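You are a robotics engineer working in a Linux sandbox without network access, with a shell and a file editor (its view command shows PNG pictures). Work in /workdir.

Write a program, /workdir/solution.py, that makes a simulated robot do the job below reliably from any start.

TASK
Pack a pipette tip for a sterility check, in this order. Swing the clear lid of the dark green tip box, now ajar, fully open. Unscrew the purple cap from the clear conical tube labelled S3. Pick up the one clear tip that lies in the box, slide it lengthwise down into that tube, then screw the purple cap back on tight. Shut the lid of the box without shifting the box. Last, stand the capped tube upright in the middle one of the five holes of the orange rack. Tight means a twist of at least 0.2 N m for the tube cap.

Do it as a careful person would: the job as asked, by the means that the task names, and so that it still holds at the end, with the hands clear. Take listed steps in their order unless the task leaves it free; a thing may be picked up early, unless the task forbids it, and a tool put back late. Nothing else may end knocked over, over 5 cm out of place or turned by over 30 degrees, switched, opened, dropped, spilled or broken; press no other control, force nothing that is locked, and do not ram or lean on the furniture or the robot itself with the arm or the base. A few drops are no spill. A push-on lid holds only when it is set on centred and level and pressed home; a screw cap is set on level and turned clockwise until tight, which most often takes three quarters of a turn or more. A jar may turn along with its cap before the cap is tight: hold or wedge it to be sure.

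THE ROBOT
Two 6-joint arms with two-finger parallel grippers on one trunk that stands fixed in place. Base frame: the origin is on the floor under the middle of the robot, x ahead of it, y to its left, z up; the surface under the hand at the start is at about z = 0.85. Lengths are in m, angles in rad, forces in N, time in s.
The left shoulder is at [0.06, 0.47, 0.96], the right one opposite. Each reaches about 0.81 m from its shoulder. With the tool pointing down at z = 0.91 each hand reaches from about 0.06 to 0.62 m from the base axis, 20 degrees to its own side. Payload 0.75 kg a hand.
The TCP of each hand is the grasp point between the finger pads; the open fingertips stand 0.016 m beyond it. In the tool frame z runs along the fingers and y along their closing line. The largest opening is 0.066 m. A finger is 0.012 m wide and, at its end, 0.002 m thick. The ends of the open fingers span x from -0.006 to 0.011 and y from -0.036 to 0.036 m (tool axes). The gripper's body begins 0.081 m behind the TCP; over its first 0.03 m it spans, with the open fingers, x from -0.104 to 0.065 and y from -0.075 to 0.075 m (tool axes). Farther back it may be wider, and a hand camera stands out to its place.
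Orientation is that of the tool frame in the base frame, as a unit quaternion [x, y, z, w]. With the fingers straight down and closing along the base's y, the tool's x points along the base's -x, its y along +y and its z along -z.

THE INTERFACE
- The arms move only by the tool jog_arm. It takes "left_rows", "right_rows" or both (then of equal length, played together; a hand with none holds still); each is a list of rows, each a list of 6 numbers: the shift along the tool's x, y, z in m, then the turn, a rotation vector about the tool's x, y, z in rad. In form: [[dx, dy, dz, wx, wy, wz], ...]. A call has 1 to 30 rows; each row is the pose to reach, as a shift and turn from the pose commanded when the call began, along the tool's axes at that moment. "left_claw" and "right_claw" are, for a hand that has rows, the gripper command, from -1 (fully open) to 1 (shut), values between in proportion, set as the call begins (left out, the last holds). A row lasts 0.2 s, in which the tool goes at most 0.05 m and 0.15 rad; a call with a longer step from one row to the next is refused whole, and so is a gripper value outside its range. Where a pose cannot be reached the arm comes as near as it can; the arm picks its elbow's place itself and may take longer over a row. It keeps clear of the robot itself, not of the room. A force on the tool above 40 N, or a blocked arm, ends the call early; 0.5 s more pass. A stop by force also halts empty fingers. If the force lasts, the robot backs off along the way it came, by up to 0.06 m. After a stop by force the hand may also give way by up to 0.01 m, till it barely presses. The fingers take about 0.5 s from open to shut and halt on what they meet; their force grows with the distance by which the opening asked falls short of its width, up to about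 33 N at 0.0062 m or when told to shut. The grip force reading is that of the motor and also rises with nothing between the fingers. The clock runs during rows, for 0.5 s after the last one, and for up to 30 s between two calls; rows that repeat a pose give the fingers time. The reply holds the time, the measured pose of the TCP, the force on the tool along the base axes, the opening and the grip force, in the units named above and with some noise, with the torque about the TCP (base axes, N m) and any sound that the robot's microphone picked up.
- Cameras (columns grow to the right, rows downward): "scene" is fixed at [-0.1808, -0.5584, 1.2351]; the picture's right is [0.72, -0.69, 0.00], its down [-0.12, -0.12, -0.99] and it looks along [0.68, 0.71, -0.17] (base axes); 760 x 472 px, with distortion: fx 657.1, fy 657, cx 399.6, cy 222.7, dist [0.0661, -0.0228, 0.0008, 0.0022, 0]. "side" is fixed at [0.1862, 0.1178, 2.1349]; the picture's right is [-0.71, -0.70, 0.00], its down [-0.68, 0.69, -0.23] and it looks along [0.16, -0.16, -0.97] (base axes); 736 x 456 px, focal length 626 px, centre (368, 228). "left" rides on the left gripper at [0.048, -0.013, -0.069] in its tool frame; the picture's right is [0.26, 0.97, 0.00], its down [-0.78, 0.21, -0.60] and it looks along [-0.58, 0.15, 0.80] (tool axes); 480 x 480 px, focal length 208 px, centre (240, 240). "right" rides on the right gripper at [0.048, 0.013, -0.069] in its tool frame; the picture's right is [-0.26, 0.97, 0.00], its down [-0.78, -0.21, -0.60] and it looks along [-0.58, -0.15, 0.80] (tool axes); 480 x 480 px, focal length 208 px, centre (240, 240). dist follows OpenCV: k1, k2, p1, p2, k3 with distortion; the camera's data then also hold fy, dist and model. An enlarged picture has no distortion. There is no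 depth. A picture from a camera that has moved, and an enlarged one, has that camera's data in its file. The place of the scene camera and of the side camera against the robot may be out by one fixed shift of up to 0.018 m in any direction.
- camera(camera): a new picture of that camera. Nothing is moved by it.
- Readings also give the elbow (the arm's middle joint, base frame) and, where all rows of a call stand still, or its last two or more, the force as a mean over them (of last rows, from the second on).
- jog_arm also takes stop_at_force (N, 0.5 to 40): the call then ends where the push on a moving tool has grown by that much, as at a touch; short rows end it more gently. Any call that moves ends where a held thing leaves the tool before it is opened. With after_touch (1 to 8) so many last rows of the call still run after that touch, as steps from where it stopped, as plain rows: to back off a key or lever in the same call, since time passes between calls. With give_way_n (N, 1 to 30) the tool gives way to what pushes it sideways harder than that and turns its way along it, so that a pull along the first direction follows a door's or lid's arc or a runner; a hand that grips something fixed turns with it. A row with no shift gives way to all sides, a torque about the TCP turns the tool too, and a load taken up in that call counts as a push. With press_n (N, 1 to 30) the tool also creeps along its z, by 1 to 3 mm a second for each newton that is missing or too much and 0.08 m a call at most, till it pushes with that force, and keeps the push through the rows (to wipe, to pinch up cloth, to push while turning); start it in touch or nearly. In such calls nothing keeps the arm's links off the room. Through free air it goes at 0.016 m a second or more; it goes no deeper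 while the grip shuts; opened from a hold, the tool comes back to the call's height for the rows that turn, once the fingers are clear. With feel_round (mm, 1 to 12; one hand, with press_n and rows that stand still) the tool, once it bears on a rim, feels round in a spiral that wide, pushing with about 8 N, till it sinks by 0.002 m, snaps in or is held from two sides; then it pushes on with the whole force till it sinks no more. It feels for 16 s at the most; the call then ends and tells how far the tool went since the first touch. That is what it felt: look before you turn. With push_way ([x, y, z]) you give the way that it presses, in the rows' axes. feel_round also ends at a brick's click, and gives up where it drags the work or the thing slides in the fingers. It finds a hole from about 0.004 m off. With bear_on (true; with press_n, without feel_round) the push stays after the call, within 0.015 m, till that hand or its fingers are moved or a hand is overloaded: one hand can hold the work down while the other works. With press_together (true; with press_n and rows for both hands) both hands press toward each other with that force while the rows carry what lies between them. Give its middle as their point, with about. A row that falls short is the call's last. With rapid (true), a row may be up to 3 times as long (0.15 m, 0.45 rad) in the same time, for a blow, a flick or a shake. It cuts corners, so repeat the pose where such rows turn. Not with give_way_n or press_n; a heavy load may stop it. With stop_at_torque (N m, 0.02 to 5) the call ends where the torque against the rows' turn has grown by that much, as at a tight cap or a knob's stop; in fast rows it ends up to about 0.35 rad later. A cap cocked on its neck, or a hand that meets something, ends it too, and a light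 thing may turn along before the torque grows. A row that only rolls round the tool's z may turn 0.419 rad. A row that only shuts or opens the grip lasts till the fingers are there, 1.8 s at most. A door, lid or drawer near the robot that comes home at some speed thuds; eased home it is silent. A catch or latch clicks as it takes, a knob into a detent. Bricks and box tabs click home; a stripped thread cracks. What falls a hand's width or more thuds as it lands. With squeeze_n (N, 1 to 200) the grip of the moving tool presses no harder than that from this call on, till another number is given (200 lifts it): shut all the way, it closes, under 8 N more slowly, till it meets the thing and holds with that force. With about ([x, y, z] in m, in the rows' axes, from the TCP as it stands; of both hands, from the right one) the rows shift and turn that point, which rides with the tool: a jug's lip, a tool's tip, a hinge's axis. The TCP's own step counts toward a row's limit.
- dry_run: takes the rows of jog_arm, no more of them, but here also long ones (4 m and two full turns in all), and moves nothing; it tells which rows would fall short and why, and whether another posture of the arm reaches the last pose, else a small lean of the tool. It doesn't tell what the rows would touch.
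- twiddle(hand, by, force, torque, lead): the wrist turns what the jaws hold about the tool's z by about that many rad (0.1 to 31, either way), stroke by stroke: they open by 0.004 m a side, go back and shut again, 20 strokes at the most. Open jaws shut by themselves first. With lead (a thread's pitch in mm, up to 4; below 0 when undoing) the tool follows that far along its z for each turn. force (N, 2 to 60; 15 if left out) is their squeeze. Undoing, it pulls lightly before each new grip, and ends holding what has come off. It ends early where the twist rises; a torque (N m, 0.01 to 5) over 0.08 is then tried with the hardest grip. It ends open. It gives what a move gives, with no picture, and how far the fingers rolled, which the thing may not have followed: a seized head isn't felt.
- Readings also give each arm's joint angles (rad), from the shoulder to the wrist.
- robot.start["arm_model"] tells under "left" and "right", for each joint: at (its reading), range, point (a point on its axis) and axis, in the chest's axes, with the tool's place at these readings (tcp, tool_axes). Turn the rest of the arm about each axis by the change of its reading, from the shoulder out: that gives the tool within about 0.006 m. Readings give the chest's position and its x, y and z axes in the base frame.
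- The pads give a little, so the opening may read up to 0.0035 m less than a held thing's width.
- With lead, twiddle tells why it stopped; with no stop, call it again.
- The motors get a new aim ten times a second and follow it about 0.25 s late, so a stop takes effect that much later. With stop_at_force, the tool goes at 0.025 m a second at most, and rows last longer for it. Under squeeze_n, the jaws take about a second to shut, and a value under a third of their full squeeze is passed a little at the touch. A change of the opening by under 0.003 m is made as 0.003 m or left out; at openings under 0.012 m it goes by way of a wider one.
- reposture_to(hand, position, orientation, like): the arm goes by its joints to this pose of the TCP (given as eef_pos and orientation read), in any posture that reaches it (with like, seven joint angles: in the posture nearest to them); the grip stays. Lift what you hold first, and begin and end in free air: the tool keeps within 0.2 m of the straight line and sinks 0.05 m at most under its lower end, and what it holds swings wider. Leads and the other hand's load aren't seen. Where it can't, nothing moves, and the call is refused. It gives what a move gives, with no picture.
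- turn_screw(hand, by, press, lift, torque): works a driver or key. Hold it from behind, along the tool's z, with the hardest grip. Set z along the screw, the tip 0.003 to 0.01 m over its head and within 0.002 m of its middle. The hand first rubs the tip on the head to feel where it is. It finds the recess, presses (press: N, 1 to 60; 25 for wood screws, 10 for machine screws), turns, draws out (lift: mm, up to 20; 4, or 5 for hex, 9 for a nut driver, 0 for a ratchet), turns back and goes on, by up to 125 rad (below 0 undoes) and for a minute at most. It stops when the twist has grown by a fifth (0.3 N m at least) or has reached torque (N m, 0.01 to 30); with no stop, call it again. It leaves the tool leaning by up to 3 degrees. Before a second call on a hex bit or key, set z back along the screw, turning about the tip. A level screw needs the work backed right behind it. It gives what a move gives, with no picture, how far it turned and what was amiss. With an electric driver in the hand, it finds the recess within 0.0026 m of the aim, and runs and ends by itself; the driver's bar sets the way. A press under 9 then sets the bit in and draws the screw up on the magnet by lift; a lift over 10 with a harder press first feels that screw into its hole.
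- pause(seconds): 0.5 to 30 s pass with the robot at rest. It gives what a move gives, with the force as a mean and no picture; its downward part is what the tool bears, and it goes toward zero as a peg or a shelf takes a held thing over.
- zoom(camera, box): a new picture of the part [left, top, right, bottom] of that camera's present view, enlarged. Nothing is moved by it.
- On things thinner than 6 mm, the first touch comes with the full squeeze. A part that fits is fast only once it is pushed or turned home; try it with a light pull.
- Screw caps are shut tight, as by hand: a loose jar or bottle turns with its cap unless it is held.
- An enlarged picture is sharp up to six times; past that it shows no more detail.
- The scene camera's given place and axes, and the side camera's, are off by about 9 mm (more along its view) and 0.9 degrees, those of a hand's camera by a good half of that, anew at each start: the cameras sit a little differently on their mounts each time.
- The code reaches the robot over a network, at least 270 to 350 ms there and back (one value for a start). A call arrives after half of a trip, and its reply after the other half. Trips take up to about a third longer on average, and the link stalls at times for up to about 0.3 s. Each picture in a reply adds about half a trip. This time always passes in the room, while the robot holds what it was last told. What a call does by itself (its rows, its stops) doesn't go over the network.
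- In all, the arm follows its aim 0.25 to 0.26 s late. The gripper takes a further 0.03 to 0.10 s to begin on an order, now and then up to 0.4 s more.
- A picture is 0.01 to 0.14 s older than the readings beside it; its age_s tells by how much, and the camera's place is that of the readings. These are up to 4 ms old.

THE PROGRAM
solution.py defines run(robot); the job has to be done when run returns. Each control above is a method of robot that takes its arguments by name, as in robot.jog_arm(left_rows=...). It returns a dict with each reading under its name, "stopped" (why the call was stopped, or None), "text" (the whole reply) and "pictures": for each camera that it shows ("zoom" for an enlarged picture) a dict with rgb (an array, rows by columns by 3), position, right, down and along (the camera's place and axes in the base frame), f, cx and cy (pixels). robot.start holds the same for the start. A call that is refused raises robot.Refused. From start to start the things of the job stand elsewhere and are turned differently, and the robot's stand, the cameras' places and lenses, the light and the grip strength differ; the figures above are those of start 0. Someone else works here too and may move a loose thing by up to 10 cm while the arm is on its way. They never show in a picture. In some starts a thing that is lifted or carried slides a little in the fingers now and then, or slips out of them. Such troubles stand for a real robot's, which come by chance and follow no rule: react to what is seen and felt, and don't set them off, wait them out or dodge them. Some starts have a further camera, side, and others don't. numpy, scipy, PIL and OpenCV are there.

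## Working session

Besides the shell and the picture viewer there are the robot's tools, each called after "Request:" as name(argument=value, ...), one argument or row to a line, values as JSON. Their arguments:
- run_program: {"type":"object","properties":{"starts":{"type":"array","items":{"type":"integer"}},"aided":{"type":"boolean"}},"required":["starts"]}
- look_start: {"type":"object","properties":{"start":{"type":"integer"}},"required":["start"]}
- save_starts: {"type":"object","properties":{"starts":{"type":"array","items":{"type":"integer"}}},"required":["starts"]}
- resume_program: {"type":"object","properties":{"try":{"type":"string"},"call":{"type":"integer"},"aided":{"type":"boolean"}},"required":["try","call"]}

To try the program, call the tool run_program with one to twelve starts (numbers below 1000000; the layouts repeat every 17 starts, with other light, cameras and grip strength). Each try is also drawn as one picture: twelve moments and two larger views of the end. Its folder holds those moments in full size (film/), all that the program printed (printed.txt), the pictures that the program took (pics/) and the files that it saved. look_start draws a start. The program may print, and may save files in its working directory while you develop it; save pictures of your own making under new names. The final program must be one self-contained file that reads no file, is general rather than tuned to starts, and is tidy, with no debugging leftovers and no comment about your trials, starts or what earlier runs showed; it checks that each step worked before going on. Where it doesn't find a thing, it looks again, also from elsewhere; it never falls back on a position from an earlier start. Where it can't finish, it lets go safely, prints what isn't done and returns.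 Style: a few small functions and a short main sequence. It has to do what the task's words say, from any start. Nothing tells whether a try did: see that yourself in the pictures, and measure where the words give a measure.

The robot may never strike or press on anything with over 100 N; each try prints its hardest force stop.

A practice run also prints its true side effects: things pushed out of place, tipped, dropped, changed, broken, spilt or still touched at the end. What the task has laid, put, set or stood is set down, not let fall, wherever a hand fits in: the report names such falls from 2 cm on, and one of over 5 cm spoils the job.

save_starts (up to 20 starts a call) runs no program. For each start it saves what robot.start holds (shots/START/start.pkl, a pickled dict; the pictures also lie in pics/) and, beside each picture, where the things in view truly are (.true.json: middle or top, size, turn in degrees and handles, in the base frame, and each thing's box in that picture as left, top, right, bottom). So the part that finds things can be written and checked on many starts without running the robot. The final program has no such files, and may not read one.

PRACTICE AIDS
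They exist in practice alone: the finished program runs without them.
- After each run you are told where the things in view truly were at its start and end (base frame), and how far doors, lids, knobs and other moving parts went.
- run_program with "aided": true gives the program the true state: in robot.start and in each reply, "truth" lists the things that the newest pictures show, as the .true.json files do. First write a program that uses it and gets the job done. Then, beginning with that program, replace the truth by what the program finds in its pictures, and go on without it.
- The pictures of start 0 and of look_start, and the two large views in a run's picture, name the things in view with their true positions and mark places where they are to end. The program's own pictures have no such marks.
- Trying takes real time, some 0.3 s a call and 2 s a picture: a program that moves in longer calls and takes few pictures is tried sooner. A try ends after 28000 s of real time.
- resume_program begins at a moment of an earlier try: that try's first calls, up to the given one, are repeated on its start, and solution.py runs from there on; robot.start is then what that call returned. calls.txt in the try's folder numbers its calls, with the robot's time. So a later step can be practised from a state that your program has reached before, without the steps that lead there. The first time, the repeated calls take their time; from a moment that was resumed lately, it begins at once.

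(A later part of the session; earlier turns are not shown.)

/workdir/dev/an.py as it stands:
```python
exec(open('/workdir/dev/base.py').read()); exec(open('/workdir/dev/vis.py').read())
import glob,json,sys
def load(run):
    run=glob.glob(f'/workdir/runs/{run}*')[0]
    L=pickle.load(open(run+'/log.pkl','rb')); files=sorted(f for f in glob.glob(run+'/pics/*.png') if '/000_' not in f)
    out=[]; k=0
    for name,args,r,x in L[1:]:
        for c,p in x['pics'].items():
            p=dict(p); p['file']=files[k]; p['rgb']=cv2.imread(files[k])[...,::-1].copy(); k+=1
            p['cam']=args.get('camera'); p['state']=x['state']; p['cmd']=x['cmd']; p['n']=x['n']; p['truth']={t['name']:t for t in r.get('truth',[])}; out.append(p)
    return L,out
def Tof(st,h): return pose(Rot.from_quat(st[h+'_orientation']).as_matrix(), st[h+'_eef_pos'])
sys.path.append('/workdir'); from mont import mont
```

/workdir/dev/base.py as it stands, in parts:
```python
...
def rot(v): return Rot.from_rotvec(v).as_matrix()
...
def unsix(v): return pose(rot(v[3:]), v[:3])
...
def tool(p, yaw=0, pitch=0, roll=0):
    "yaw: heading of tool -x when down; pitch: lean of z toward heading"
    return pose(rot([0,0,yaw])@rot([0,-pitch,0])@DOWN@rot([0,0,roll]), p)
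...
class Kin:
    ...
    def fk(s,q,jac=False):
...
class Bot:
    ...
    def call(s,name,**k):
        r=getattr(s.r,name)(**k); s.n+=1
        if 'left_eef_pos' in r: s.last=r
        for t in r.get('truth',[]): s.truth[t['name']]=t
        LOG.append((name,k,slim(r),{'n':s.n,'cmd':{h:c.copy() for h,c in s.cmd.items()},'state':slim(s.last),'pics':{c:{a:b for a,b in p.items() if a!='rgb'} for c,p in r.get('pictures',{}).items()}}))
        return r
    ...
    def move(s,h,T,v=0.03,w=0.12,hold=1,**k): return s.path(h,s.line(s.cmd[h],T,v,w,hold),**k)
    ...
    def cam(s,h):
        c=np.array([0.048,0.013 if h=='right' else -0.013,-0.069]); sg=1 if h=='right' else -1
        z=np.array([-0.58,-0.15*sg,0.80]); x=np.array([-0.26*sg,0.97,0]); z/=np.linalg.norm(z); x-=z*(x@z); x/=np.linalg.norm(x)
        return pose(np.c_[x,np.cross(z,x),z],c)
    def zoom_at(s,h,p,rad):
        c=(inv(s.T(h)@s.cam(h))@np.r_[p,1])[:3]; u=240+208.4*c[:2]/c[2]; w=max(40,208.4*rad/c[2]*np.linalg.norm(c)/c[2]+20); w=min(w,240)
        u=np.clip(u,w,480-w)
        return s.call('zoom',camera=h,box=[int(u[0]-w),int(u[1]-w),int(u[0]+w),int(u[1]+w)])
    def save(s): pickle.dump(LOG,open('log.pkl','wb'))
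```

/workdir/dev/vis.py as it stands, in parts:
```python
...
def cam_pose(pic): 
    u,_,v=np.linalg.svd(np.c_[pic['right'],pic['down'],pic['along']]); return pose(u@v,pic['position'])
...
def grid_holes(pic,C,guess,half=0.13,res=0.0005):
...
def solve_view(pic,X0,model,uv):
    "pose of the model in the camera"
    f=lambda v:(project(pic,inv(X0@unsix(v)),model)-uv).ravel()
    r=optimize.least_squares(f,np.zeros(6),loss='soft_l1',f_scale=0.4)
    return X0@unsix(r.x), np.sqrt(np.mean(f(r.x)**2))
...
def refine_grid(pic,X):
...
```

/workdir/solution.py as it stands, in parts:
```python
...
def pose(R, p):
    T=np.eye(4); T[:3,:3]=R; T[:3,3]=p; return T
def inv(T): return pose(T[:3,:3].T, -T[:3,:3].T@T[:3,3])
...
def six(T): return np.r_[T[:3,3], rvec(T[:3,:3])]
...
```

Request:
run_program(
  starts=[1,4,14],
  aided=true,
)

```text
start 1: the program ran to its end; ended at 62 s after 34 calls; force stops 0; side effects: none; picture: runs/004_start1/film.png
truly, at the start (base frame, m): tip box lid middle [0.487, -0.15, 0.972], turned to 29.8 degrees (shut 0.0, open 115.0); sample tube middle [0.325, -0.061, 0.906], turned 28.0 degrees; fresh pipette tip middle [0.449, -0.194, 0.943], turned 8.0 degrees; tube rack hole 3 top [0.513, 0.11, 0.854], turned -90.0 degrees; tube cap middle [0.325, -0.061, 0.96], turned 28.0 degrees; tip box middle [0.47, -0.15, 0.895], turned -90.0 degrees; dispensing stand middle [0.46, 0.725, 0.98], turned -90.0 degrees; sample pot cap middle [0.619, -0.096, 0.901], turned -90.0 degrees; pipette plunger middle [0.64, -0.45, 1.096], slid to -0.0 (shut 0.0, open 0.014); hand pipette middle [0.64, -0.45, 0.985], turned -90.0 degrees; sample pot middle [0.619, -0.096, 0.877], turned -90.0 degrees
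truly, at the end (base frame, m): tip box lid middle [0.487, -0.15, 0.972], turned to 29.8 degrees (shut 0.0, open 115.0); sample tube middle [0.325, -0.061, 0.906], turned 28.0 degrees; fresh pipette tip middle [0.449, -0.194, 0.943], turned 8.0 degrees; tube rack hole 3 top [0.513, 0.11, 0.854], turned -90.0 degrees; tube cap middle [0.325, -0.061, 0.96], turned 28.0 degrees; tip box middle [0.47, -0.15, 0.895], turned -90.0 degrees; sample pot cap middle [0.619, -0.096, 0.901], turned -90.0 degrees; tube rack middle [0.513, 0.11, 0.877], turned -90.0 degrees; glass vial middle [0.67, -0.011, 0.943], turned -77.0 degrees; glass vial middle [0.67, 0.005, 0.943], turned -64.0 degrees; sample pot middle [0.619, -0.096, 0.877], turned -90.0 degrees; glass vial middle [0.67, 0.021, 0.943], turned -101.0 degrees; glass vial middle [0.67, 0.037, 0.943], turned -88.0 degrees; glass vial middle [0.67, 0.054, 0.943], turned -75.0 degrees; glass vial middle [0.67, 0.07, 0.943], turned -62.0 degrees; glass vial middle [0.691, 0.037, 0.943], turned -85.0 degrees
truly, parts that move: tip box lid turns from 0 (shut) to 115 (open) degrees: 29.8 at the start, 29.8 to 29.8 on the way, 29.8 at the end; pipette plunger slides from 0 (shut) to 14 (open) mm: -0 at the start, -0 to -0 on the way, -0 at the end; tip drawer slides from 0 (shut) to 380 (open) mm: 0 at the start, 0 to 0 on the way, 0 at the end

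start 4: the program ran to its end; ended at 68 s after 34 calls; force stops 0; side effects: none; picture: runs/004_start4/film.png
truly, at the start (base frame, m): tip box lid middle [0.437, -0.2, 0.972], turned to 29.8 degrees (shut 0.0, open 115.0); sample tube middle [0.322, -0.029, 0.906], turned -161.0 degrees; fresh pipette tip middle [0.399, -0.244, 0.943], turned 8.0 degrees; tube cap middle [0.322, -0.029, 0.96], turned -161.0 degrees; tip box middle [0.42, -0.2, 0.895], turned -90.0 degrees; dispensing stand middle [0.41, 0.675, 0.98], turned -90.0 degrees; sample pot cap middle [0.569, -0.146, 0.901], turned -90.0 degrees; sample pot middle [0.569, -0.146, 0.877], turned -90.0 degrees; pipette plunger middle [0.59, -0.5, 1.096], slid to -0.0 (shut 0.0, open 0.014); hand pipette middle [0.59, -0.5, 0.985], turned -90.0 degrees; glass vial middle [0.62, -0.061, 0.943], turned -77.0 degrees; tube rack middle [0.463, 0.06, 0.877], turned -90.0 degrees; carboy cap middle [0.704, 0.667, 1.034], turned -90.0 degrees; glass vial middle [0.62, -0.045, 0.943], turned -64.0 degrees
truly, at the end (base frame, m): tip box lid middle [0.437, -0.2, 0.972], turned to 29.8 degrees (shut 0.0, open 115.0); sample tube middle [0.322, -0.029, 0.906], turned -161.0 degrees; fresh pipette tip middle [0.399, -0.244, 0.943], turned 8.0 degrees; tube cap middle [0.322, -0.029, 0.96], turned -161.0 degrees; tip box middle [0.42, -0.2, 0.895], turned -90.0 degrees; sample pot cap middle [0.569, -0.146, 0.901], turned -90.0 degrees; tube rack middle [0.463, 0.06, 0.877], turned -90.0 degrees; sample pot middle [0.569, -0.146, 0.877], turned -90.0 degrees; glass vial middle [0.62, -0.061, 0.943], turned -77.0 degrees; glass vial middle [0.62, -0.045, 0.943], turned -64.0 degrees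; glass vial middle [0.62, -0.029, 0.943], turned -101.0 degrees; glass vial middle [0.62, -0.013, 0.943], turned -88.0 degrees; glass vial middle [0.62, 0.004, 0.943], turned -75.0 degrees; glass vial middle [0.62, 0.02, 0.943], turned -62.0 degrees; glass vial middle [0.641, -0.013, 0.943], turned -85.0 degrees; glass vial middle [0.62, 0.036, 0.943], turned -99.0 degrees
truly, parts that move: tip box lid turns from 0 (shut) to 115 (open) degrees: 29.8 at the start, 29.8 to 29.8 on the way, 29.8 at the end; pipette plunger slides from 0 (shut) to 14 (open) mm: -0 at the start, -0 to -0 on the way, -0 at the end

start 14: the program ran to its end; ended at 55 s after 34 calls; force stops 0; side effects: none; picture: runs/004_start14/film.png
truly, at the start (base frame, m): tip box lid middle [0.537, -0.05, 0.972], turned to 29.8 degrees (shut 0.0, open 115.0); sample tube middle [0.397, 0.027, 0.906], turned 141.0 degrees; fresh pipette tip middle [0.499, -0.094, 0.943], turned 8.0 degrees; tube rack hole 3 top [0.563, 0.21, 0.854], turned -90.0 degrees; tube cap middle [0.397, 0.027, 0.96], turned 141.0 degrees; tip box middle [0.52, -0.05, 0.895], turned -90.0 degrees; tube rack middle [0.563, 0.21, 0.877], turned -90.0 degrees
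truly, at the end (base frame, m): tip box lid middle [0.537, -0.05, 0.972], turned to 29.8 degrees (shut 0.0, open 115.0); sample tube middle [0.397, 0.027, 0.906], turned 141.0 degrees; fresh pipette tip middle [0.499, -0.094, 0.943], turned 8.0 degrees; tube rack hole 3 top [0.563, 0.21, 0.854], turned -90.0 degrees; tube cap middle [0.397, 0.027, 0.96], turned 141.0 degrees; tip box middle [0.52, -0.05, 0.895], turned -90.0 degrees; tube rack middle [0.563, 0.21, 0.877], turned -90.0 degrees; sample pot cap middle [0.669, 0.004, 0.901], turned -90.0 degrees; sample pot middle [0.669, 0.004, 0.877], turned -90.0 degrees; glass vial middle [0.72, 0.089, 0.943], turned -77.0 degrees; glass vial middle [0.72, 0.105, 0.943], turned -64.0 degrees; glass vial middle [0.72, 0.121, 0.943], turned -101.0 degrees; glass vial middle [0.72, 0.137, 0.943], turned -88.0 degrees; glass vial middle [0.72, 0.153, 0.943], turned -75.0 degrees; glass vial middle [0.72, 0.17, 0.943], turned -62.0 degrees; glass vial middle [0.72, 0.186, 0.943], turned -99.0 degrees
truly, parts that move: tip box lid turns from 0 (shut) to 115 (open) degrees: 29.8 at the start, 29.8 to 29.8 on the way, 29.8 at the end; pipette plunger slides from 0 (shut) to 14 (open) mm: -0 at the start, -0 to -0 on the way, -0 at the end; tip drawer slides from 0 (shut) to 380 (open) mm: 0 at the start, 0 to 0 on the way, 0 at the end
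```

```bash
cd /workdir; ls -l --time-style=full-iso runs/00[456]*/{log.pkl,solution.py} | awk '{print $7,$9}'; cat > dev/a1.py <<'E'
exec(open('/workdir/dev/an.py').read())
for run in sys.argv[1:]:
  L,pics=load(run); th={t['name']:t for t in L[0][2]['truth']}; B=pose(np.eye(3),np.array(th['tip box']['centre'])+[0,0,0.045]); res=[]
  for p in pics:
    h=p['cam']
    C=cam_pose(p); t=time.time(); g=grid_holes(p,C,B[:3,3])
    if g is None: print('none'); continue
    X,e=solve_view(p,inv(C)@B,*g); X,r,e,n=refine_grid(p,X); Ct=B@inv(X)
    T=Tof(p['state'],h); M=inv(T)@C; Tt=Ct@inv(M); E=six(inv(T)@Tt)
    print(h[0],p['n'],n,'%.3f %.2f'%(e,r*1000),'in tool',(E[:3]*1000).round(1),np.degrees(E[3:]).round(2),np.array(p['state'][h+'_joint angles'])[J].round(2))
    res.append((np.array(p['state'][h+'_joint angles'])[J],T,C,Ct,p['state'],h))
  pickle.dump((L[0][2],res),open(f'v/r{run}.pkl','wb'))
E
python3 dev/a1.py 004 005 006
```

```text
12:30:55.954188266 runs/004_start1/log.pkl
12:28:25.200593256 runs/004_start1/solution.py
12:30:38.750145222 runs/004_start14/log.pkl
12:28:24.090721842 runs/004_start14/solution.py
12:31:18.758986871 runs/004_start4/log.pkl
12:28:25.772638882 runs/004_start4/solution.py
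r 3 1073 0.074 3.74 in tool [ -3.8 -14.8   1.7] [-1.29  5.   -2.1 ] [ 0.81  0.62  0.48 -0.2   1.76  0.76]
none
r 7 1032 0.087 3.73 in tool [  5.3 -10.1  -2.2] [-4.74  0.44  0.22] [ 0.62  0.37  1.02  0.07  1.26 -0.48]
r 9 922 0.072 3.72 in tool [ -3.7 -14.3   4.4] [-0.58  5.11 -2.46] [ 0.94  0.56  0.56 -0.33  1.87  0.87]
r 11 1011 0.140 3.65 in tool [ -3.1 -11.3  -1.1] [-2.97  0.64  2.43] [ 0.42 -0.23  1.99  0.49  0.6  -0.48]
r 13 1022 0.089 3.69 in tool [  4.9 -18.    4.5] [-0.86  4.43  1.15] [ 0.97 -0.03  1.53 -0.38  1.    0.6 ]
r 15 1034 0.091 3.69 in tool [-11.2 -11.1 -10. ] [-2.38 -3.87  0.56] [ 0.19 -0.19  1.91  1.01  1.04 -1.35]
r 17 1098 0.105 3.68 in tool [ -4.4  -3.9 -19.3] [-2.99 -3.86 -2.22] [ 0.14  0.68  0.69  0.94  1.62 -1.26]
l 20 1070 0.077 3.68 in tool [-1.2 -1.   8.9] [1.77 0.75 2.39] [ 1.01  0.48  0.76 -0.19  1.39 -0.02]
l 22 1040 0.080 3.68 in tool [-0.7 -1.9  9.1] [1.84 0.4  2.45] [ 0.98  0.45  0.81 -0.2   1.44 -0.23]
l 24 1015 0.081 3.67 in tool [-2.6  0.6 10.9] [1.05 1.91 2.47] [ 1.21  0.55  0.68 -0.49  1.51  0.7 ]
l 26 1041 0.077 3.68 in tool [-1.1 -0.3 10.5] [1.62 1.12 2.25] [ 1.11  0.64  0.66 -0.4   1.34  0.13]
l 28 1062 0.081 3.68 in tool [-4.8 -2.3  5.1] [ 1.44 -0.5   2.37] [ 0.57  0.43  1.02  0.59  1.18 -0.7 ]
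l 30 1073 0.089 3.67 in tool [-3.6 -1.5  7.4] [1.56 0.66 2.04] [ 0.71  0.18  1.23  0.16  1.1  -0.04]
l 32 1031 0.075 3.70 in tool [-2.6 -0.7  8. ] [1.68 0.89 2.37] [0.79 0.46 0.73 0.   1.35 0.1 ]
l 34 1014 0.089 3.68 in tool [-1.5  0.9 10.2] [0.93 1.26 1.55] [ 0.95  0.18  1.42 -0.39  0.84  0.33]Traceback (most recent call last):
  File "/workdir/dev/a1.py", line 3, in <module>
    L,pics=load(run); th={t['name']:t for t in L[0][2]['truth']}; B=pose(np.eye(3),np.array(th['tip box']['centre'])+[0,0,0.045]); res=[]
           ~~~~^^^^^
  File "<string>", line 4, in load
IndexError: list index out of range
```

```bash
cd /workdir; sed -i "s#run=glob.glob(f'/workdir/runs/{run}\*')\[0\]#run='/workdir/runs/'+run.replace('_','_start')#" dev/an.py; python3 dev/a1.py 004_1 >/dev/null; python3 dev/a1.py 004_4 004_14; cat > dev/a3.py <<'E'
exec(open('/workdir/dev/an.py').read())
def grav(K,q):
    T,Jm,P,A=K.fk(q,True); g=np.array([0,0,-1.]); W=P[4]
    pts=[(1,(P[1]+P[2])/2,0.8),(2,(P[2]+P[3])/2,0.4),(3,(P[3]+P[4])/2,0.3),(5,T[:3,3]-0.11*T[:3,2],0.7)]
    return np.array([sum(m*9.8*A[j]@np.cross(c-P[j],g) for k,c,m in pts if k>=j) for j in range(6)])
def fit(use,res,K):
    G=[grav(K,r[0]) for r in res]; M=inv(res[0][1])@res[0][2]
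    def f(v):
        v=v*use; out=[]
        for (q,T,C,Ct,_,_),g in zip(res,G):
            D=K.fk(q+v[:6]+v[12:18]*g)@inv(K.fk(q))
            Cm=D@C@inv(M)@unsix(v[6:12])@M; Co=Ct.copy(); Co[:3,3]+=v[18:21]
            e=six(inv(Cm@inv(M))@Co@inv(M)); out+=list(e*[1000,1000,1000,200,200,200])
        return np.r_[out,v*3]
    o=optimize.least_squares(f,np.zeros(21)); e=o.fun[:-21].reshape(-1,6)
    v=o.x*use
    print('q',np.degrees(v[:6]).round(2),'mount',(v[6:9]*1000).round(1),np.degrees(v[9:12]).round(2),'g',np.degrees(v[12:18]).round(2),'B',(v[18:]*1000).round(1),'\n     rms mm',e[:,:3].std(0).round(2),'deg',np.degrees(e[:,3:].std(0)/200).round(3))
for run in sys.argv[1:]:
    st,res=pickle.load(open(f'v/r{run}.pkl','rb'))
    for h in('right','left'):
        print(run,h); K=Kin(st,h); rr=[r for r in res if r[5]==h]
        fit(np.r_[np.ones(12),np.zeros(6),0,0,0],rr,K)
        fit(np.r_[np.ones(12),np.ones(6),0,0,0],rr,K)
E
python3 dev/a3.py 004_1 004_4 004_14
```

```text
r 3 1071 0.060 3.76 in tool [-4.   0.8 -2.7] [-2.9   4.22  0.16] [0.58 0.34 0.94 0.06 1.85 0.62]
r 5 1059 0.055 3.76 in tool [-1.1  0.  -2.7] [-4.18  1.38 -1.12] [ 0.46  0.5   0.58  0.07  2.12 -0.05]
r 7 1089 0.063 3.76 in tool [ 2.4  7.4 -3.1] [-2.53 -3.07 -0.86] [ 0.72  0.48  0.56  0.04  2.08 -1.18]
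r 9 993 0.082 3.74 in tool [-1.  -8.3  6.4] [2.24 4.66 1.98] [ 1.34 -0.28  1.78 -0.59  1.43  1.58]
r 11 1012 0.067 3.77 in tool [-7.3  2.9 -4.1] [-2.99 -1.76  3.76] [ 0.41 -0.35  1.96  0.42  1.02 -0.78]
r 13 1018 0.072 3.74 in tool [ 0.9 -6.8  8.5] [1.59 5.15 1.74] [ 1.22 -0.11  1.68 -0.65  1.48  1.41]
none
r 17 1070 0.077 3.73 in tool [-12.4   1.1 -13.8] [-0.21 -4.94  0.8 ] [-0.01  0.25  1.44  0.86  1.6  -1.59]
l 20 1026 0.076 3.77 in tool [-13.   -5.4  -3.7] [-3.79 -0.96  5.78] [ 1.24  0.36  0.98 -0.22  1.15 -0.47]
l 22 1074 0.076 3.78 in tool [ -2.  -13.7   1.8] [-2.13 -4.34  5.04] [0.97 0.46 0.76 0.15 1.38 0.57]
l 24 1050 0.071 3.77 in tool [-8.  -7.3  1. ] [-3.86  0.35  5.18] [ 0.94  0.5   0.7   0.09  1.34 -0.63]
l 26 1023 0.067 3.78 in tool [ -6.2 -10.1   4.3] [-3.85 -0.18  5.34] [ 0.9   0.66  0.58  0.25  1.32 -0.46]
l 28 1014 0.083 3.76 in tool [-10.3 -18.1   0.2] [-1.63 -2.24  7.86] [ 1.09  0.33  1.36  0.    0.63 -0.19]
l 30 1019 0.079 3.77 in tool [ -3.3 -12.2   5.8] [-2.78 -0.32  7.08] [ 0.95  0.26  1.31  0.43  0.92 -0.49]
l 32 970 0.073 3.77 in tool [ -5.9 -26.8  -4.9] [ 0.68 -3.9   7.62] [ 1.15  0.44  1.21 -0.48  0.6   0.71]
l 34 1031 0.080 3.78 in tool [ -6.1 -21.6   1. ] [-1.02 -2.43  7.92] [ 1.05  0.45  1.2   0.08  0.57 -0.04]
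r 3 1073 0.074 3.74 in tool [ -3.8 -14.8   1.7] [-1.29  5.   -2.1 ] [ 0.81  0.62  0.48 -0.2   1.76  0.76]
none
r 7 1032 0.087 3.73 in tool [  5.3 -10.1  -2.2] [-4.74  0.44  0.22] [ 0.62  0.37  1.02  0.07  1.26 -0.48]
r 9 922 0.072 3.72 in tool [ -3.7 -14.3   4.4] [-0.58  5.11 -2.46] [ 0.94  0.56  0.56 -0.33  1.87  0.87]
r 11 1011 0.140 3.65 in tool [ -3.1 -11.3  -1.1] [-2.97  0.64  2.43] [ 0.42 -0.23  1.99  0.49  0.6  -0.48]
r 13 1022 0.089 3.69 in tool [  4.9 -18.    4.5] [-0.86  4.43  1.15] [ 0.97 -0.03  1.53 -0.38  1.    0.6 ]
r 15 1034 0.091 3.69 in tool [-11.2 -11.1 -10. ] [-2.38 -3.87  0.56] [ 0.19 -0.19  1.91  1.01  1.04 -1.35]
r 17 1098 0.105 3.68 in tool [ -4.4  -3.9 -19.3] [-2.99 -3.86 -2.22] [ 0.14  0.68  0.69  0.94  1.62 -1.26]
l 20 1070 0.077 3.68 in tool [-1.2 -1.   8.9] [1.77 0.75 2.39] [ 1.01  0.48  0.76 -0.19  1.39 -0.02]
l 22 1040 0.080 3.68 in tool [-0.7 -1.9  9.1] [1.84 0.4  2.45] [ 0.98  0.45  0.81 -0.2   1.44 -0.23]
l 24 1015 0.081 3.67 in tool [-2.6  0.6 10.9] [1.05 1.91 2.47] [ 1.21  0.55  0.68 -0.49  1.51  0.7 ]
l 26 1041 0.077 3.68 in tool [-1.1 -0.3 10.5] [1.62 1.12 2.25] [ 1.11  0.64  0.66 -0.4   1.34  0.13]
l 28 1062 0.081 3.68 in tool [-4.8 -2.3  5.1] [ 1.44 -0.5   2.37] [ 0.57  0.43  1.02  0.59  1.18 -0.7 ]
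l 30 1073 0.089 3.67 in tool [-3.6 -1.5  7.4] [1.56 0.66 2.04] [ 0.71  0.18  1.23  0.16  1.1  -0.04]
l 32 1031 0.075 3.70 in tool [-2.6 -0.7  8. ] [1.68 0.89 2.37] [0.79 0.46 0.73 0.   1.35 0.1 ]
l 34 1014 0.089 3.68 in tool [-1.5  0.9 10.2] [0.93 1.26 1.55] [ 0.95  0.18  1.42 -0.39  0.84  0.33]
004_1 right
q [-1.57 -0.11 -0.04  3.53  0.68 -0.45] mount [-2.2 -0.3  0.9] [-0.63 -0.54  0.94] g [0. 0. 0. 0. 0. 0.] B [0. 0. 0.] 
     rms mm [0.41 0.38 0.35] deg [0.112 0.118 0.076]
q [-1.57 -0.12 -0.32  3.53  0.72 -0.62] mount [-2.1 -0.3  0.9] [-0.62 -0.54  1.11] g [-0.    0.    0.08 -0.02 -0.24 -0.18] B [0. 0. 0.] 
     rms mm [0.41 0.37 0.31] deg [0.119 0.12  0.074]
004_1 left
q [ 0.49 -0.43  0.41 -0.54 -1.6  -1.66] mount [-2.4 -1.2  7.2] [-0.04  0.05  1.56] g [0. 0. 0. 0. 0. 0.] B [0. 0. 0.] 
     rms mm [0.5  0.3  0.18] deg [0.06  0.115 0.022]
q [ 0.43 -0.51  2.59 -0.41 -1.49 -1.41] mount [-2.6 -1.5  7.3] [-0.11  0.05  1.94] g [ 0.   -0.   -0.59  0.32 -0.5  -0.01] B [0. 0. 0.] 
     rms mm [0.34 0.14 0.15] deg [0.058 0.125 0.027]
004_4 right
q [-2.35 -0.05  0.02  4.75  1.44 -5.73] mount [-6.2  2.8  0. ] [-0.25  0.31  5.07] g [0. 0. 0. 0. 0. 0.] B [0. 0. 0.] 
     rms mm [1.   1.2  0.81] deg [0.332 0.163 0.176]
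q [-2.37 -0.41 -4.45  4.77  1.63 -5.28] mount [-5.5  3.1  0.4] [-0.28  0.47  4.61] g [ 0.    0.11  1.34 -0.6  -1.37 -0.42] B [0. 0. 0.] 
     rms mm [0.85 1.16 0.79] deg [0.256 0.115 0.173]
004_4 left
q [ 2.25  0.38 -0.77 -5.27 -1.37  1.47] mount [ 0.2 -6.3 -0.2] [ 0.16 -0.76  3.52] g [0. 0. 0. 0. 0. 0.] B [0. 0. 0.] 
     rms mm [0.35 0.46 0.17] deg [0.138 0.128 0.055]
q [ 2.26  0.21 -0.9  -5.29 -1.54  1.4 ] mount [ 0.2 -6.3  0.1] [ 0.17 -0.75  3.43] g [-0.    0.02  0.05 -0.09  0.44 -0.15] B [0. 0. 0.] 
     rms mm [0.37 0.42 0.2 ] deg [0.139 0.122 0.05 ]
004_14 right
q [-2.3   0.6  -0.47  4.6   2.82  5.12] mount [-6.4 -5.8 -3.2] [-0.71 -0.16 -8.21] g [0. 0. 0. 0. 0. 0.] B [0. 0. 0.] 
     rms mm [0.82 0.9  1.44] deg [0.173 0.127 0.162]
q [-2.32  1.24 -1.38  4.62  2.96  2.24] mount [-6.1 -5.9 -3.6] [-0.66 -0.29 -5.35] g [-0.   -0.08  0.2   0.09  0.11  0.2 ] B [0. 0. 0.] 
     rms mm [0.71 0.9  0.73] deg [0.171 0.19  0.139]
004_14 left
q [-0.76 -0.09 -0.2   1.67  0.69 -1.24] mount [-3.5 -2.8  9.9] [0.45 0.36 2.1 ] g [0. 0. 0. 0. 0. 0.] B [0. 0. 0.] 
     rms mm [0.23 0.19 0.18] deg [0.026 0.08  0.028]
q [-0.77  0.06 -0.44  1.68  0.79 -1.27] mount [-3.7 -2.9 10. ] [0.44 0.3  2.1 ] g [ 0.   -0.02  0.06  0.18 -0.06 -0.01] B [0. 0. 0.] 
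     rms mm [0.23 0.16 0.15] deg [0.037 0.072 0.024]
```

```bash
cd /workdir; python3 dev/a1.py 003_0 >/dev/null; cat > dev/a3.py <<'E'
exec(open('/workdir/dev/an.py').read())
def grav(K,q):
    T,Jm,P,A=K.fk(q,True); g=np.array([0,0,-1.]); W=P[4]
    pts=[(1,(P[1]+P[2])/2,0.8),(2,(P[2]+P[3])/2,0.4),(3,(P[3]+P[4])/2,0.3),(5,T[:3,3]-0.11*T[:3,2]-0.015*T[:3,0],0.7)]
    return np.array([sum(m*9.8*A[j]@np.cross(c-P[j],g) for k,c,m in pts if k>=j) for j in range(6)])
def fit(res,K,feat,show=False):
    M=inv(res[0][1])@res[0][2]; n=12+feat.shape[2]
    def f(v):
        out=[]
        for (q,T,C,Ct,_,_),F in zip(res,feat):
            D=K.fk(q+v[:6]+F@v[12:])@inv(K.fk(q))
            Cm=D@C@inv(M)@unsix(v[6:12])@M
            e=six(inv(Cm@inv(M))@Ct@inv(M)); out+=list(e*[1000,1000,1000,200,200,200])
        return np.r_[out,v*3]
    o=optimize.least_squares(f,np.zeros(n)); e=o.fun[:-n].reshape(-1,6); v=o.x
    if show: print('   q',np.degrees(v[:6]).round(2),'x',np.degrees(v[12:]).round(2),'rms mm',e[:,:3].std(0).round(2),'deg',np.degrees(e[:,3:].std(0)/200).round(3))
    return np.sqrt((e**2).mean()),np.degrees(v[12:])
if __name__=='__main__':
  for run in sys.argv[1:]:
    st,res=pickle.load(open(f'v/r{run}.pkl','rb'))
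    for h in('right','left'):
        K=Kin(st,h); rr=[r for r in res if r[5]==h]
        if len(rr)>20: rr=rr[1:]
        if not rr: continue
        Q=np.array([r[0] for r in rr]); G=np.array([grav(K,q) for q in Q]); D=np.sign(np.diff(np.r_[[K.at],Q],axis=0))
        print(run,h,'base %.2f'%fit(rr,K,np.zeros((len(rr),6,0)))[0])
        for nm,X in(('sgnG',np.tanh(G/0.03)),('G',G),('dir',D),('q',Q)):
            out=[]
            for j in range(6):
                F=np.zeros((len(rr),6,1)); F[:,j,0]=X[:,j]; e,v=fit(rr,K,F); out.append('%.2f(%5.2f)'%(e,v[0]))
            print('  ',nm.ljust(5),*out)
E
python3 dev/a3.py 003_0 004_1 004_4 004_14
```

```text
003_0 right base 0.23
   sgnG  0.23( 0.00) 0.23( 0.08) 0.23( 0.03) 0.22(-0.06) 0.23(-0.51) 0.23( 0.00)
   G     0.23( 0.00) 0.23(-0.01) 0.23( 0.09) 0.21(-0.44) 0.23( 0.04) 0.23( 0.08)
   dir   0.23( 0.00) 0.23(-0.01) 0.23( 0.01) 0.23( 0.02) 0.23(-0.01) 0.23( 0.00)
   q     0.23(-0.10) 0.23(-0.05) 0.23( 0.05) 0.21( 0.28) 0.23(-0.00) 0.23( 0.01)
004_1 right base 0.37
   sgnG  0.37( 0.00) 0.37(-0.06) 0.37(-0.02) 0.37(-0.00) 0.37(-0.07) 0.37(-0.08)
   G     0.37( 0.00) 0.37(-0.00) 0.37( 0.03) 0.37( 0.02) 0.37(-0.06) 0.37(-1.94)
   dir   0.37(-0.01) 0.37(-0.01) 0.37( 0.01) 0.37(-0.01) 0.37( 0.01) 0.37(-0.00)
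   q     0.37(-0.00) 0.37(-0.03) 0.37( 0.01) 0.37(-0.01) 0.36( 0.10) 0.37(-0.01)
004_1 left base 0.31
   sgnG  0.31( 0.00) 0.31(-0.21) 0.31( 0.21) 0.30( 0.07) 0.31(-0.80) 0.31(-0.02)
   G     0.31( 0.00) 0.31( 0.01) 0.27(-0.65) 0.30( 0.38) 0.30(-0.99) 0.31(-0.48)
   dir   0.30( 0.02) 0.30( 0.02) 0.29(-0.05) 0.31(-0.03) 0.31(-0.01) 0.31(-0.00)
   q     0.30( 0.22) 0.31( 0.08) 0.29(-0.20) 0.30(-0.18) 0.31( 0.17) 0.31( 0.02)
004_4 right base 0.92
   sgnG  0.92( 0.00) 0.92(-0.02) 0.92( 0.01) 0.92(-0.01) 0.92(-0.02) 0.92( 0.13)
   G     0.92( 0.00) 0.92(-0.02) 0.89( 0.44) 0.91(-0.45) 0.92( 0.19) 0.92( 2.73)
   dir   0.81(-0.17) 0.90( 0.07) 0.91( 0.06) 0.89( 0.15) 0.92(-0.03) 0.92( 0.06)
   q     0.83(-0.51) 0.91(-0.13) 0.87( 0.26) 0.90( 0.31) 0.92(-0.14) 0.92(-0.04)
004_4 left base 0.37
   sgnG  0.37( 0.00) 0.37( 0.19) 0.37(-0.39) 0.37(-0.01) 0.37(-0.68) 0.37(-0.04)
   G     0.37( 0.00) 0.37( 0.01) 0.37( 0.09) 0.37(-0.15) 0.37( 0.48) 0.37(-0.88)
   dir   0.37(-0.00) 0.37( 0.01) 0.37(-0.00) 0.37(-0.00) 0.34(-0.11) 0.37(-0.01)
   q     0.37(-0.19) 0.37( 0.03) 0.37( 0.02) 0.37( 0.09) 0.37(-0.11) 0.37(-0.03)
004_14 right base 0.86
   sgnG  0.86( 0.00) 0.86( 0.30) 0.86(-0.24) 0.86(-0.03) 0.86( 1.63) 0.86( 0.17)
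   G     0.86( 0.00) 0.70(-0.09) 0.77( 0.62) 0.86(-0.38) 0.85( 0.51) 0.86( 3.84)
   dir   0.85(-0.05) 0.83(-0.07) 0.84( 0.07) 0.86(-0.01) 0.86( 0.04) 0.86(-0.04)
   q     0.85(-0.29) 0.71(-0.39) 0.72( 0.34) 0.85( 0.32) 0.85(-0.22) 0.85(-0.10)
004_14 left base 0.19
   sgnG  0.19( 0.00) 0.19(-0.05) 0.19(-0.10) 0.19( 0.03) 0.19( 0.34) 0.19(-0.00)
   G     0.19( 0.00) 0.18(-0.02) 0.18( 0.15) 0.19( 0.18) 0.19( 0.03) 0.19(-0.01)
   dir   0.18(-0.02) 0.18(-0.01) 0.18( 0.02) 0.19( 0.01) 0.19( 0.01) 0.19( 0.02)
   q     0.18( 0.12) 0.18(-0.11) 0.18( 0.06) 0.19(-0.11) 0.19(-0.03) 0.19( 0.07)
```

```bash
cd /workdir; cat > dev/a5.py <<'E'
exec(open('/workdir/dev/an.py').read())
def fk2(K,q,E):
    "E[j]: twist before joint j, in the frame of the joint (at its point, axes: own axis etc.)"
    T=np.eye(4)
    for j,(p,a,d) in enumerate(zip(K.pt,K.ax,q-K.at)):
        if E[j].any():
            b=K.ax[j+1] if j in(0,2,3,4) else (K.ax[j-1] if j==5 else np.array([0,0,1.])); b=b-a*(a@b); b/=np.linalg.norm(b)
            F=pose(np.c_[a,b,np.cross(a,b)],p); T=T@F@unsix(E[j])@inv(F)
        R=rot(a*d); T=T@pose(R,p-R@p)
    return T@K.T0
def fit(res,K,idx,B,sc=False):
    M=inv(res[0][1])@res[0][2]; n=13+len(idx); Z=np.zeros((6,6))
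    pre=[inv(fk2(K,r[0],Z))@r[2]@inv(M) for r in res]
    def f(v):
        out=[]; E=np.zeros(36); E[idx]=v[13:]; E=E.reshape(6,6)
        for (q,T,C,Ct,_,_),P in zip(res,pre):
            Cm=fk2(K,q+v[:6],E)@P@unsix(v[6:12]); Co=Ct.copy(); Co[:3,3]=B+(Ct[:3,3]-B)*(1+v[12]*sc)
            e=six(inv(Cm)@Co@inv(M)); out+=list(e*[1000,1000,1000,200,200,200])
        return np.r_[out,v*3]
    o=optimize.least_squares(f,np.zeros(n),method='lm'); e=o.fun[:-n].reshape(-1,6); v=o.x
    return np.sqrt((e**2).mean()),v,e
if __name__=='__main__':
  for run,h in(('004_4','right'),('004_14','right'),('004_1','right'),('004_4','left')):
    st,res=pickle.load(open(f'v/r{run}.pkl','rb')); th={t['name']:t for t in st['truth']}; B=np.array(th['tip box']['centre'])+[0,0,0.045]
    K=Kin(st,h); rr=[r for r in res if r[5]==h]
    e,v,E=fit(rr,K,[],B,True); print(run,h,'scale',e,v[12]); print(E.round(1))
    e,v,E=fit(rr,K,[0,1,2],B,True); print('B',e,v[12:])
    o=[(fit(rr,K,[i],B),i) for i in range(36) if i%6!=3]; o.sort(key=lambda x:x[0][0])
    print([(i//6,i%6,round(float(r[0]),2),round(float(r[1][13]),4)) for r,i in o[:5]])
E
python3 dev/a5.py
```

```text
004_4 right scale 0.8931498844715706 0.013668360485051162
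[[-1.   2.3 -0.6  1.3  1.  -0.5]
 [-0.7 -0.1 -0.8  0.9  0.4 -0.7]
 [ 2.   1.1 -1.2  1.4 -0.1 -0.5]
 [-0.1 -1.   0.1 -0.6  0.1  0. ]
 [ 0.4 -0.1  0.6 -0.9 -0.4  0.5]
 [-0.3 -0.5  1.  -0.6 -0.5  0.2]
 [-0.3 -1.7  0.8 -1.5 -0.5  1. ]]
B 0.31089154394646906 [-0.0021 -0.0001 -0.0085 -0.0004]
[(0, 1, 0.32, -0.0086), (0, 5, 0.82, -0.0067), (0, 2, 0.85, -0.002), (5, 2, 0.85, 0.0037), (5, 4, 0.85, 0.0352)]
004_14 right scale 0.6938594225298812 0.02041374662230633
[[-1.   1.6 -1.2  0.4  0.3 -0.7]
 [ 1.1 -1.   0.1  0.9 -0.2 -0.3]
 [ 0.3  0.2 -0.5  0.5 -0.5 -0.2]
 [-0.2 -0.7  2.1 -0.9 -0.2  0.7]
 [ 0.6 -0.2  0.4  0.1  0.1  0.2]
 [ 0.3  0.4 -0.3 -0.4 -0.3  0.5]
 [-1.  -0.4 -0.6 -0.5  0.9 -0.3]]
B 0.2859439851097451 [ 0.0039 -0.0002 -0.0108 -0.0007]
[(0, 1, 0.31, -0.0124), (3, 0, 0.57, 0.0031), (1, 2, 0.58, 0.0046), (4, 2, 0.59, -0.0032), (0, 2, 0.63, -0.0042)]
004_1 right scale 0.3714865910426425 1.2206162832550181e-05
[[-0.7  0.1 -0.6  0.6  0.8 -0.3]
 [ 0.4  0.7 -0.2  0.5 -0.3 -0.3]
 [ 0.2 -0.3  0.1  0.2 -0.  -0.2]
 [-0.6  0.   0.3 -0.   0.5 -0.1]
 [ 0.1 -0.5  0.4 -0.4 -0.3  0.4]
 [ 0.5 -0.5 -0.4 -0.2 -0.4  0. ]
 [-0.1  0.2  0.2 -0.6  0.   0.4]
 [ 0.2  0.2  0.3 -0.2 -0.3  0.2]]
B 0.21675131122620045 [ 0.0003 -0.0005 -0.0043  0.0008]
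[(0, 1, 0.25, -0.0037), (0, 5, 0.28, -0.0048), (2, 0, 0.34, -0.0015), (1, 0, 0.34, -0.0015), (3, 1, 0.34, -0.0015)]
004_4 left scale 0.37134290306662276 0.0008261278760009135
[[-0.9  0.7  0.3  0.7  0.7 -0.4]
 [ 0.2 -0.2 -0.1  0.9 -0.8 -0.2]
 [ 0.1 -0.4 -0.1  0.   0.5 -0. ]
 [ 0.1  0.2  0.  -0.  -0.1  0. ]
 [-0.1 -0.5 -0.2 -0.2  0.2  0.1]
 [-0.  -0.7  0.1 -0.4 -0.5  0.1]
 [ 0.4  0.3  0.  -0.3  0.2  0.2]
 [ 0.2  0.5 -0.2 -0.5 -0.2  0.2]]
B 0.19362082776487755 [ 0.0005  0.0004 -0.0036 -0.0056]
[(0, 2, 0.29, -0.0037), (3, 1, 0.3, -0.0044), (1, 0, 0.3, -0.0044), (2, 0, 0.3, -0.0044), (0, 4, 0.34, -0.0047)]
```

```bash
cd /workdir; cat >> dev/base.py <<'E'
def seven(q): return [float(x) for x in np.insert(q,2,0.0)]
def repost(b,h,q):
    T=b.kin[h].fk(q); b.cmd[h]=T
    return b.call('reposture_to',hand=h,position=T[:3,3].tolist(),orientation=Rot.from_matrix(T[:3,:3]).as_quat().tolist(),like=seven(q))
E
cat > dev/e3.py <<'E'
def run(robot):
    b=Bot(robot); rng=np.random.default_rng(3)
    box=np.array(b.truth['tip box']['centre'])+[0,0,0.045]
    try:
      for h in('right','left'):
        o='left' if h=='right' else 'right'; K=b.kin[h]; home=b.q(h)
        b.move(o,tool([0.25,0.47 if o=='left' else -0.55,1.16]),v=0.045)
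        n=0
        while n<22:
            q=np.array([rng.uniform(-0.1,1.6),rng.uniform(-0.9,0.7),rng.uniform(0.4,2.4),rng.uniform(-1.5,1.5),rng.uniform(-1.2,0.2) if n>=11 else rng.uniform(0.3,2.1),rng.uniform(-2.9,2.9)])
            T=K.fk(q); c=(inv(T@b.cam(h))@np.r_[box,1])[:3]; ray=box-(T@b.cam(h))[:3,3]; d=np.linalg.norm(ray)
            if c[2]<=0 or not(-0.75<c[0]/c[2]<0.75 and -0.9<c[1]/c[2]<-0.4): continue
            if not(1.1<T[2,3]<1.3 and 0.12<T[0,3]<0.47 and -0.42<T[1,3]<0.2 and d<0.45 and ray[2]/d<-0.55): continue
            if (T[:3,3]-0.2*T[:3,2])[2]<1.08: continue
            try: r=repost(b,h,q)
            except robot.Refused as e: print('refused',e); continue
            n+=1
            b.call('pause',seconds=0.5)
            b.zoom_at(h,box,0.06)
        repost(b,h,home)
        for c in(0.3,1,-1):
            b.move(h,b.cmd[h],claw=c,hold=3); b.call('camera',camera=h)
    finally: b.save()
E
cat dev/base.py dev/e3.py > solution.py
```

```text
(no output)
```

Request:
run_program(
  starts=[4,14],
  aided=true,
)

```text
start 4: the program ran to its end; ended at 523 s after 148 calls; force stops 0; side effects: none; picture: runs/005_start4/film.png
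truly, at the start (base frame, m): tip box lid middle [0.437, -0.2, 0.972], turned to 29.8 degrees (shut 0.0, open 115.0); sample tube middle [0.322, -0.029, 0.906], turned -161.0 degrees; fresh pipette tip middle [0.399, -0.244, 0.943], turned 8.0 degrees; tube cap middle [0.322, -0.029, 0.96], turned -161.0 degrees; tip box middle [0.42, -0.2, 0.895], turned -90.0 degrees; dispensing stand middle [0.41, 0.675, 0.98], turned -90.0 degrees; sample pot cap middle [0.569, -0.146, 0.901], turned -90.0 degrees; sample pot middle [0.569, -0.146, 0.877], turned -90.0 degrees; pipette plunger middle [0.59, -0.5, 1.096], slid to -0.0 (shut 0.0, open 0.014); hand pipette middle [0.59, -0.5, 0.985], turned -90.0 degrees; glass vial middle [0.62, -0.061, 0.943], turned -77.0 degrees; tube rack middle [0.463, 0.06, 0.877], turned -90.0 degrees; carboy cap middle [0.704, 0.667, 1.034], turned -90.0 degrees; glass vial middle [0.62, -0.045, 0.943], turned -64.0 degrees
truly, at the end (base frame, m): tip box lid middle [0.437, -0.2, 0.972], turned to 29.8 degrees (shut 0.0, open 115.0); sample tube middle [0.322, -0.029, 0.906], turned -161.0 degrees; fresh pipette tip middle [0.399, -0.244, 0.943], turned 8.0 degrees; pipette plunger middle [0.59, -0.5, 1.096], slid to -0.0 (shut 0.0, open 0.014); hand pipette middle [0.59, -0.5, 0.985], turned -90.0 degrees; dispensing stand middle [0.41, 0.675, 0.98], turned -90.0 degrees; pipette stand middle [0.59, -0.5, 0.959], turned -90.0 degrees
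truly, parts that move: tip box lid turns from 0 (shut) to 115 (open) degrees: 29.8 at the start, 29.8 to 29.8 on the way, 29.8 at the end; pipette plunger slides from 0 (shut) to 14 (open) mm: -0 at the start, -0 to -0 on the way, -0 at the end

start 14: the program ran to its end; ended at 256 s after 148 calls; force stops 0; side effects: none; picture: runs/005_start14/film.png
truly, at the start (base frame, m): tip box lid middle [0.537, -0.05, 0.972], turned to 29.8 degrees (shut 0.0, open 115.0); sample tube middle [0.397, 0.027, 0.906], turned 141.0 degrees; fresh pipette tip middle [0.499, -0.094, 0.943], turned 8.0 degrees; tube rack hole 3 top [0.563, 0.21, 0.854], turned -90.0 degrees; tube cap middle [0.397, 0.027, 0.96], turned 141.0 degrees; tip box middle [0.52, -0.05, 0.895], turned -90.0 degrees; tube rack middle [0.563, 0.21, 0.877], turned -90.0 degrees
truly, at the end (base frame, m): tip box lid middle [0.537, -0.05, 0.972], turned to 29.8 degrees (shut 0.0, open 115.0); sample tube middle [0.397, 0.027, 0.906], turned 141.0 degrees; fresh pipette tip middle [0.499, -0.094, 0.943], turned 8.0 degrees; tube rack hole 3 top [0.563, 0.21, 0.854], turned -90.0 degrees
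truly, parts that move: tip box lid turns from 0 (shut) to 115 (open) degrees: 29.8 at the start, 29.8 to 29.8 on the way, 29.8 at the end; pipette plunger slides from 0 (shut) to 14 (open) mm: -0 at the start, -0 to -0 on the way, -0 at the end; tip drawer slides from 0 (shut) to 380 (open) mm: 0 at the start, 0 to 0 on the way, 0 at the end
```

```bash
cd /workdir; python3 dev/a1.py 005_4 005_14 | cut -c1-110 | head -52
```

```text
none
r 7 1100 0.076 3.75 in tool [7.2 3.3 5.3] [-2.66  3.81  1.88] [ 1.2  -0.48  1.7  -0.61  1.44  0.43]
none
r 13 1027 0.068 3.77 in tool [-10.7   6.3  -5. ] [-3.82 -1.94  2.06] [ 0.1  -0.57  1.92  0.6   1.39 -0.63]
r 16 1088 0.063 3.76 in tool [-8.7  5.7 -5.1] [-3.43 -2.36  1.  ] [-0.02 -0.4   1.47  0.6   1.63 -0.77]
r 19 1063 0.060 3.76 in tool [-5.1  2.7 -1.6] [0.72 5.38 0.34] [ 0.37 -0.01  1.26  0.13  1.81  1.46]
none
r 25 1066 0.064 3.77 in tool [-13.6  14.7   4.2] [-0.76 -4.13  0.92] [ 1.42 -0.71  1.98 -0.58  1.67 -1.78]
r 28 1070 0.064 3.75 in tool [-2.9  4.3 -0. ] [-3.78  2.5   0.05] [ 0.36 -0.15  1.06  0.03  1.88  0.19]
none
r 34 1033 0.072 3.75 in tool [5.9 0.  7.5] [-1.4   4.74 -0.15] [ 1.47 -0.18  1.38 -0.7   1.88  0.74]
r 37 1080 0.065 3.78 in tool [-13.    1.7  -0.7] [0.43 0.71 5.49] [ 0.66 -0.51  2.38  0.59  0.06  0.57]
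none
r 43 993 0.067 3.79 in tool [-15.1  -6.3   2.3] [1.64 0.35 5.58] [ 0.64 -0.61  2.37 -0.38  0.2   1.49]
none
r 49 1032 0.060 3.78 in tool [-18.9  -0.4   2.3] [ 1.4  -0.43  5.53] [ 0.6  -0.56  2.36 -0.38  0.16  1.96]
r 52 986 0.068 3.77 in tool [10.9  9.5  1.8] [-1.    1.77  5.54] [ 0.7  -0.52  2.36 -0.6   0.15 -0.93]
none
r 58 1059 0.062 3.78 in tool [-15.1  -4.    1.2] [1.39 0.49 5.52] [ 0.7  -0.57  2.35 -0.18  0.19  1.38]
r 61 1051 0.062 3.78 in tool [-16.3  -6.7   2. ] [1.81 0.16 5.53] [ 0.7  -0.56  2.35 -0.46  0.18  1.59]
r 64 849 0.065 3.78 in tool [ 4.5  6.9 -0.3] [ 0.68 -0.08  5.43] [ 0.58 -0.56  2.36  0.68  0.18 -2.6 ]
r 67 906 0.070 3.78 in tool [3.1 8.5 0.4] [-0.2   0.13  5.48] [ 0.64 -0.58  2.39  0.3   0.11 -2.19]
none
none
r 74 1045 0.324 3.17 in tool [-2.5  0.9 -1. ] [-1.78  5.    0.07] [ 0.86 -0.06  1.35 -0.    1.87  0.85]
l 78 1046 0.067 3.79 in tool [-9.2 -6.8 -9.6] [-3.83 -2.72  3.15] [ 1.18  0.45  0.5  -0.53  1.64 -0.05]
l 81 1034 0.085 3.76 in tool [ 11.8 -14.2  -0.3] [ 2.81 -2.41  7.65] [ 1.16 -0.05  1.72 -0.02  0.68  1.71]
l 84 1026 0.071 3.79 in tool [ 11.9 -18.7  -4.6] [ 3.72 -2.34  7.05] [ 1.22  0.    1.54 -0.37  0.8   1.91]
l 87 1029 0.066 3.78 in tool [-13.   -1.2  -6.5] [-4.09 -0.55  5.18] [ 1.31  0.32  0.95 -0.39  1.24 -0.57]
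l 90 1047 0.083 3.78 in tool [  6.7 -15.4   2.4] [ 0.14 -2.95  7.96] [0.92 0.02 1.66 0.32 0.62 0.69]
l 93 1070 0.081 3.78 in tool [19.2 -4.9 -0.6] [ 2.42 -0.25  8.25] [0.92 0.08 1.62 0.06 0.34 1.91]
l 96 1056 0.073 3.79 in tool [ 4.2 12.2 -4.2] [-0.26  2.92  6.59] [ 1.39  0.21  1.17 -0.46  0.82 -2.11]
l 99 1030 0.070 3.77 in tool [14.  -8.  -6.3] [4.98 0.2  4.93] [ 1.35  0.26  0.95 -0.36  1.28  2.8 ]
l 102 1012 0.066 3.79 in tool [  1.8 -15.5   3. ] [-1.37 -3.67  6.73] [0.98 0.4  1.04 0.23 0.99 0.55]
l 105 1039 0.069 3.79 in tool [-12.7   1.7  -9.3] [-4.03  0.5   4.89] [ 1.31  0.64  0.61 -0.51  1.27 -0.8 ]
l 108 981 0.070 3.78 in tool [ -8.9 -17.2 -11.4] [-0.99 -5.46  4.46] [ 1.35  0.64  0.7  -0.56  1.38  0.74]
l 111 1019 0.092 3.76 in tool [28.2 -7.4  1.3] [1.59 2.77 7.81] [ 0.96 -0.17  2.11 -0.38 -0.27  2.04]
l 114 1058 0.088 3.78 in tool [29.3 -1.2  6.2] [-0.84  3.04  7.78] [ 0.77  0.1   1.8  -1.37 -0.48  2.82]
l 117 990 0.070 3.80 in tool [ 16.3 -24.2  -5.1] [ 3.35 -1.16  7.44] [ 1.2   0.26  1.64  1.17 -0.36 -0.  ]
l 120 1016 0.071 3.79 in tool [-24.3   7.9   3.5] [-1.09 -3.44  8.11] [ 1.09  0.07  1.79 -1.25 -0.15 -0.8 ]
l 123 1034 0.067 3.78 in tool [ 15.2 -20.8   0.4] [ 2.75 -0.75  8.13] [ 1.04 -0.07  1.78  0.11  0.13  1.01]
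l 126 1044 0.079 3.77 in tool [-6.  10.1  2.8] [-0.1   0.23  8.23] [ 1.1  -0.07  1.88  1.    0.11  2.78]
l 129 1054 0.104 3.76 in tool [20.2 -1.4  0.4] [1.47 1.72 8.29] [ 1.02 -0.28  2.11  0.02  0.08  2.14]
l 132 990 0.064 3.79 in tool [-26.8   3.9   1.6] [-0.95 -3.39  8.12] [ 1.08  0.19  1.65 -1.11 -0.05 -0.66]
l 135 1019 0.079 3.77 in tool [11.3  9.8  0.7] [0.17 1.38 8.32] [ 1.03 -0.3   2.13  0.29  0.13  2.67]
l 138 1039 0.096 3.78 in tool [-17.7  14.2   7.8] [-2.14 -4.25  7.29] [ 0.85 -0.27  2.15 -1.33 -0.63 -1.44]
l 141 912 0.073 3.79 in tool [-20.6   3.6  -7.2] [-2.74 -1.41  6.93] [ 1.35  0.27  1.61  1.48 -0.54 -2.85]
none
none
none
none
r 7 1073 0.081 3.72 in tool [-6.9 -7.3 -1.1] [2.03 3.43 0.96] [ 0.67 -0.39  1.76  0.11  1.05  1.57]
```

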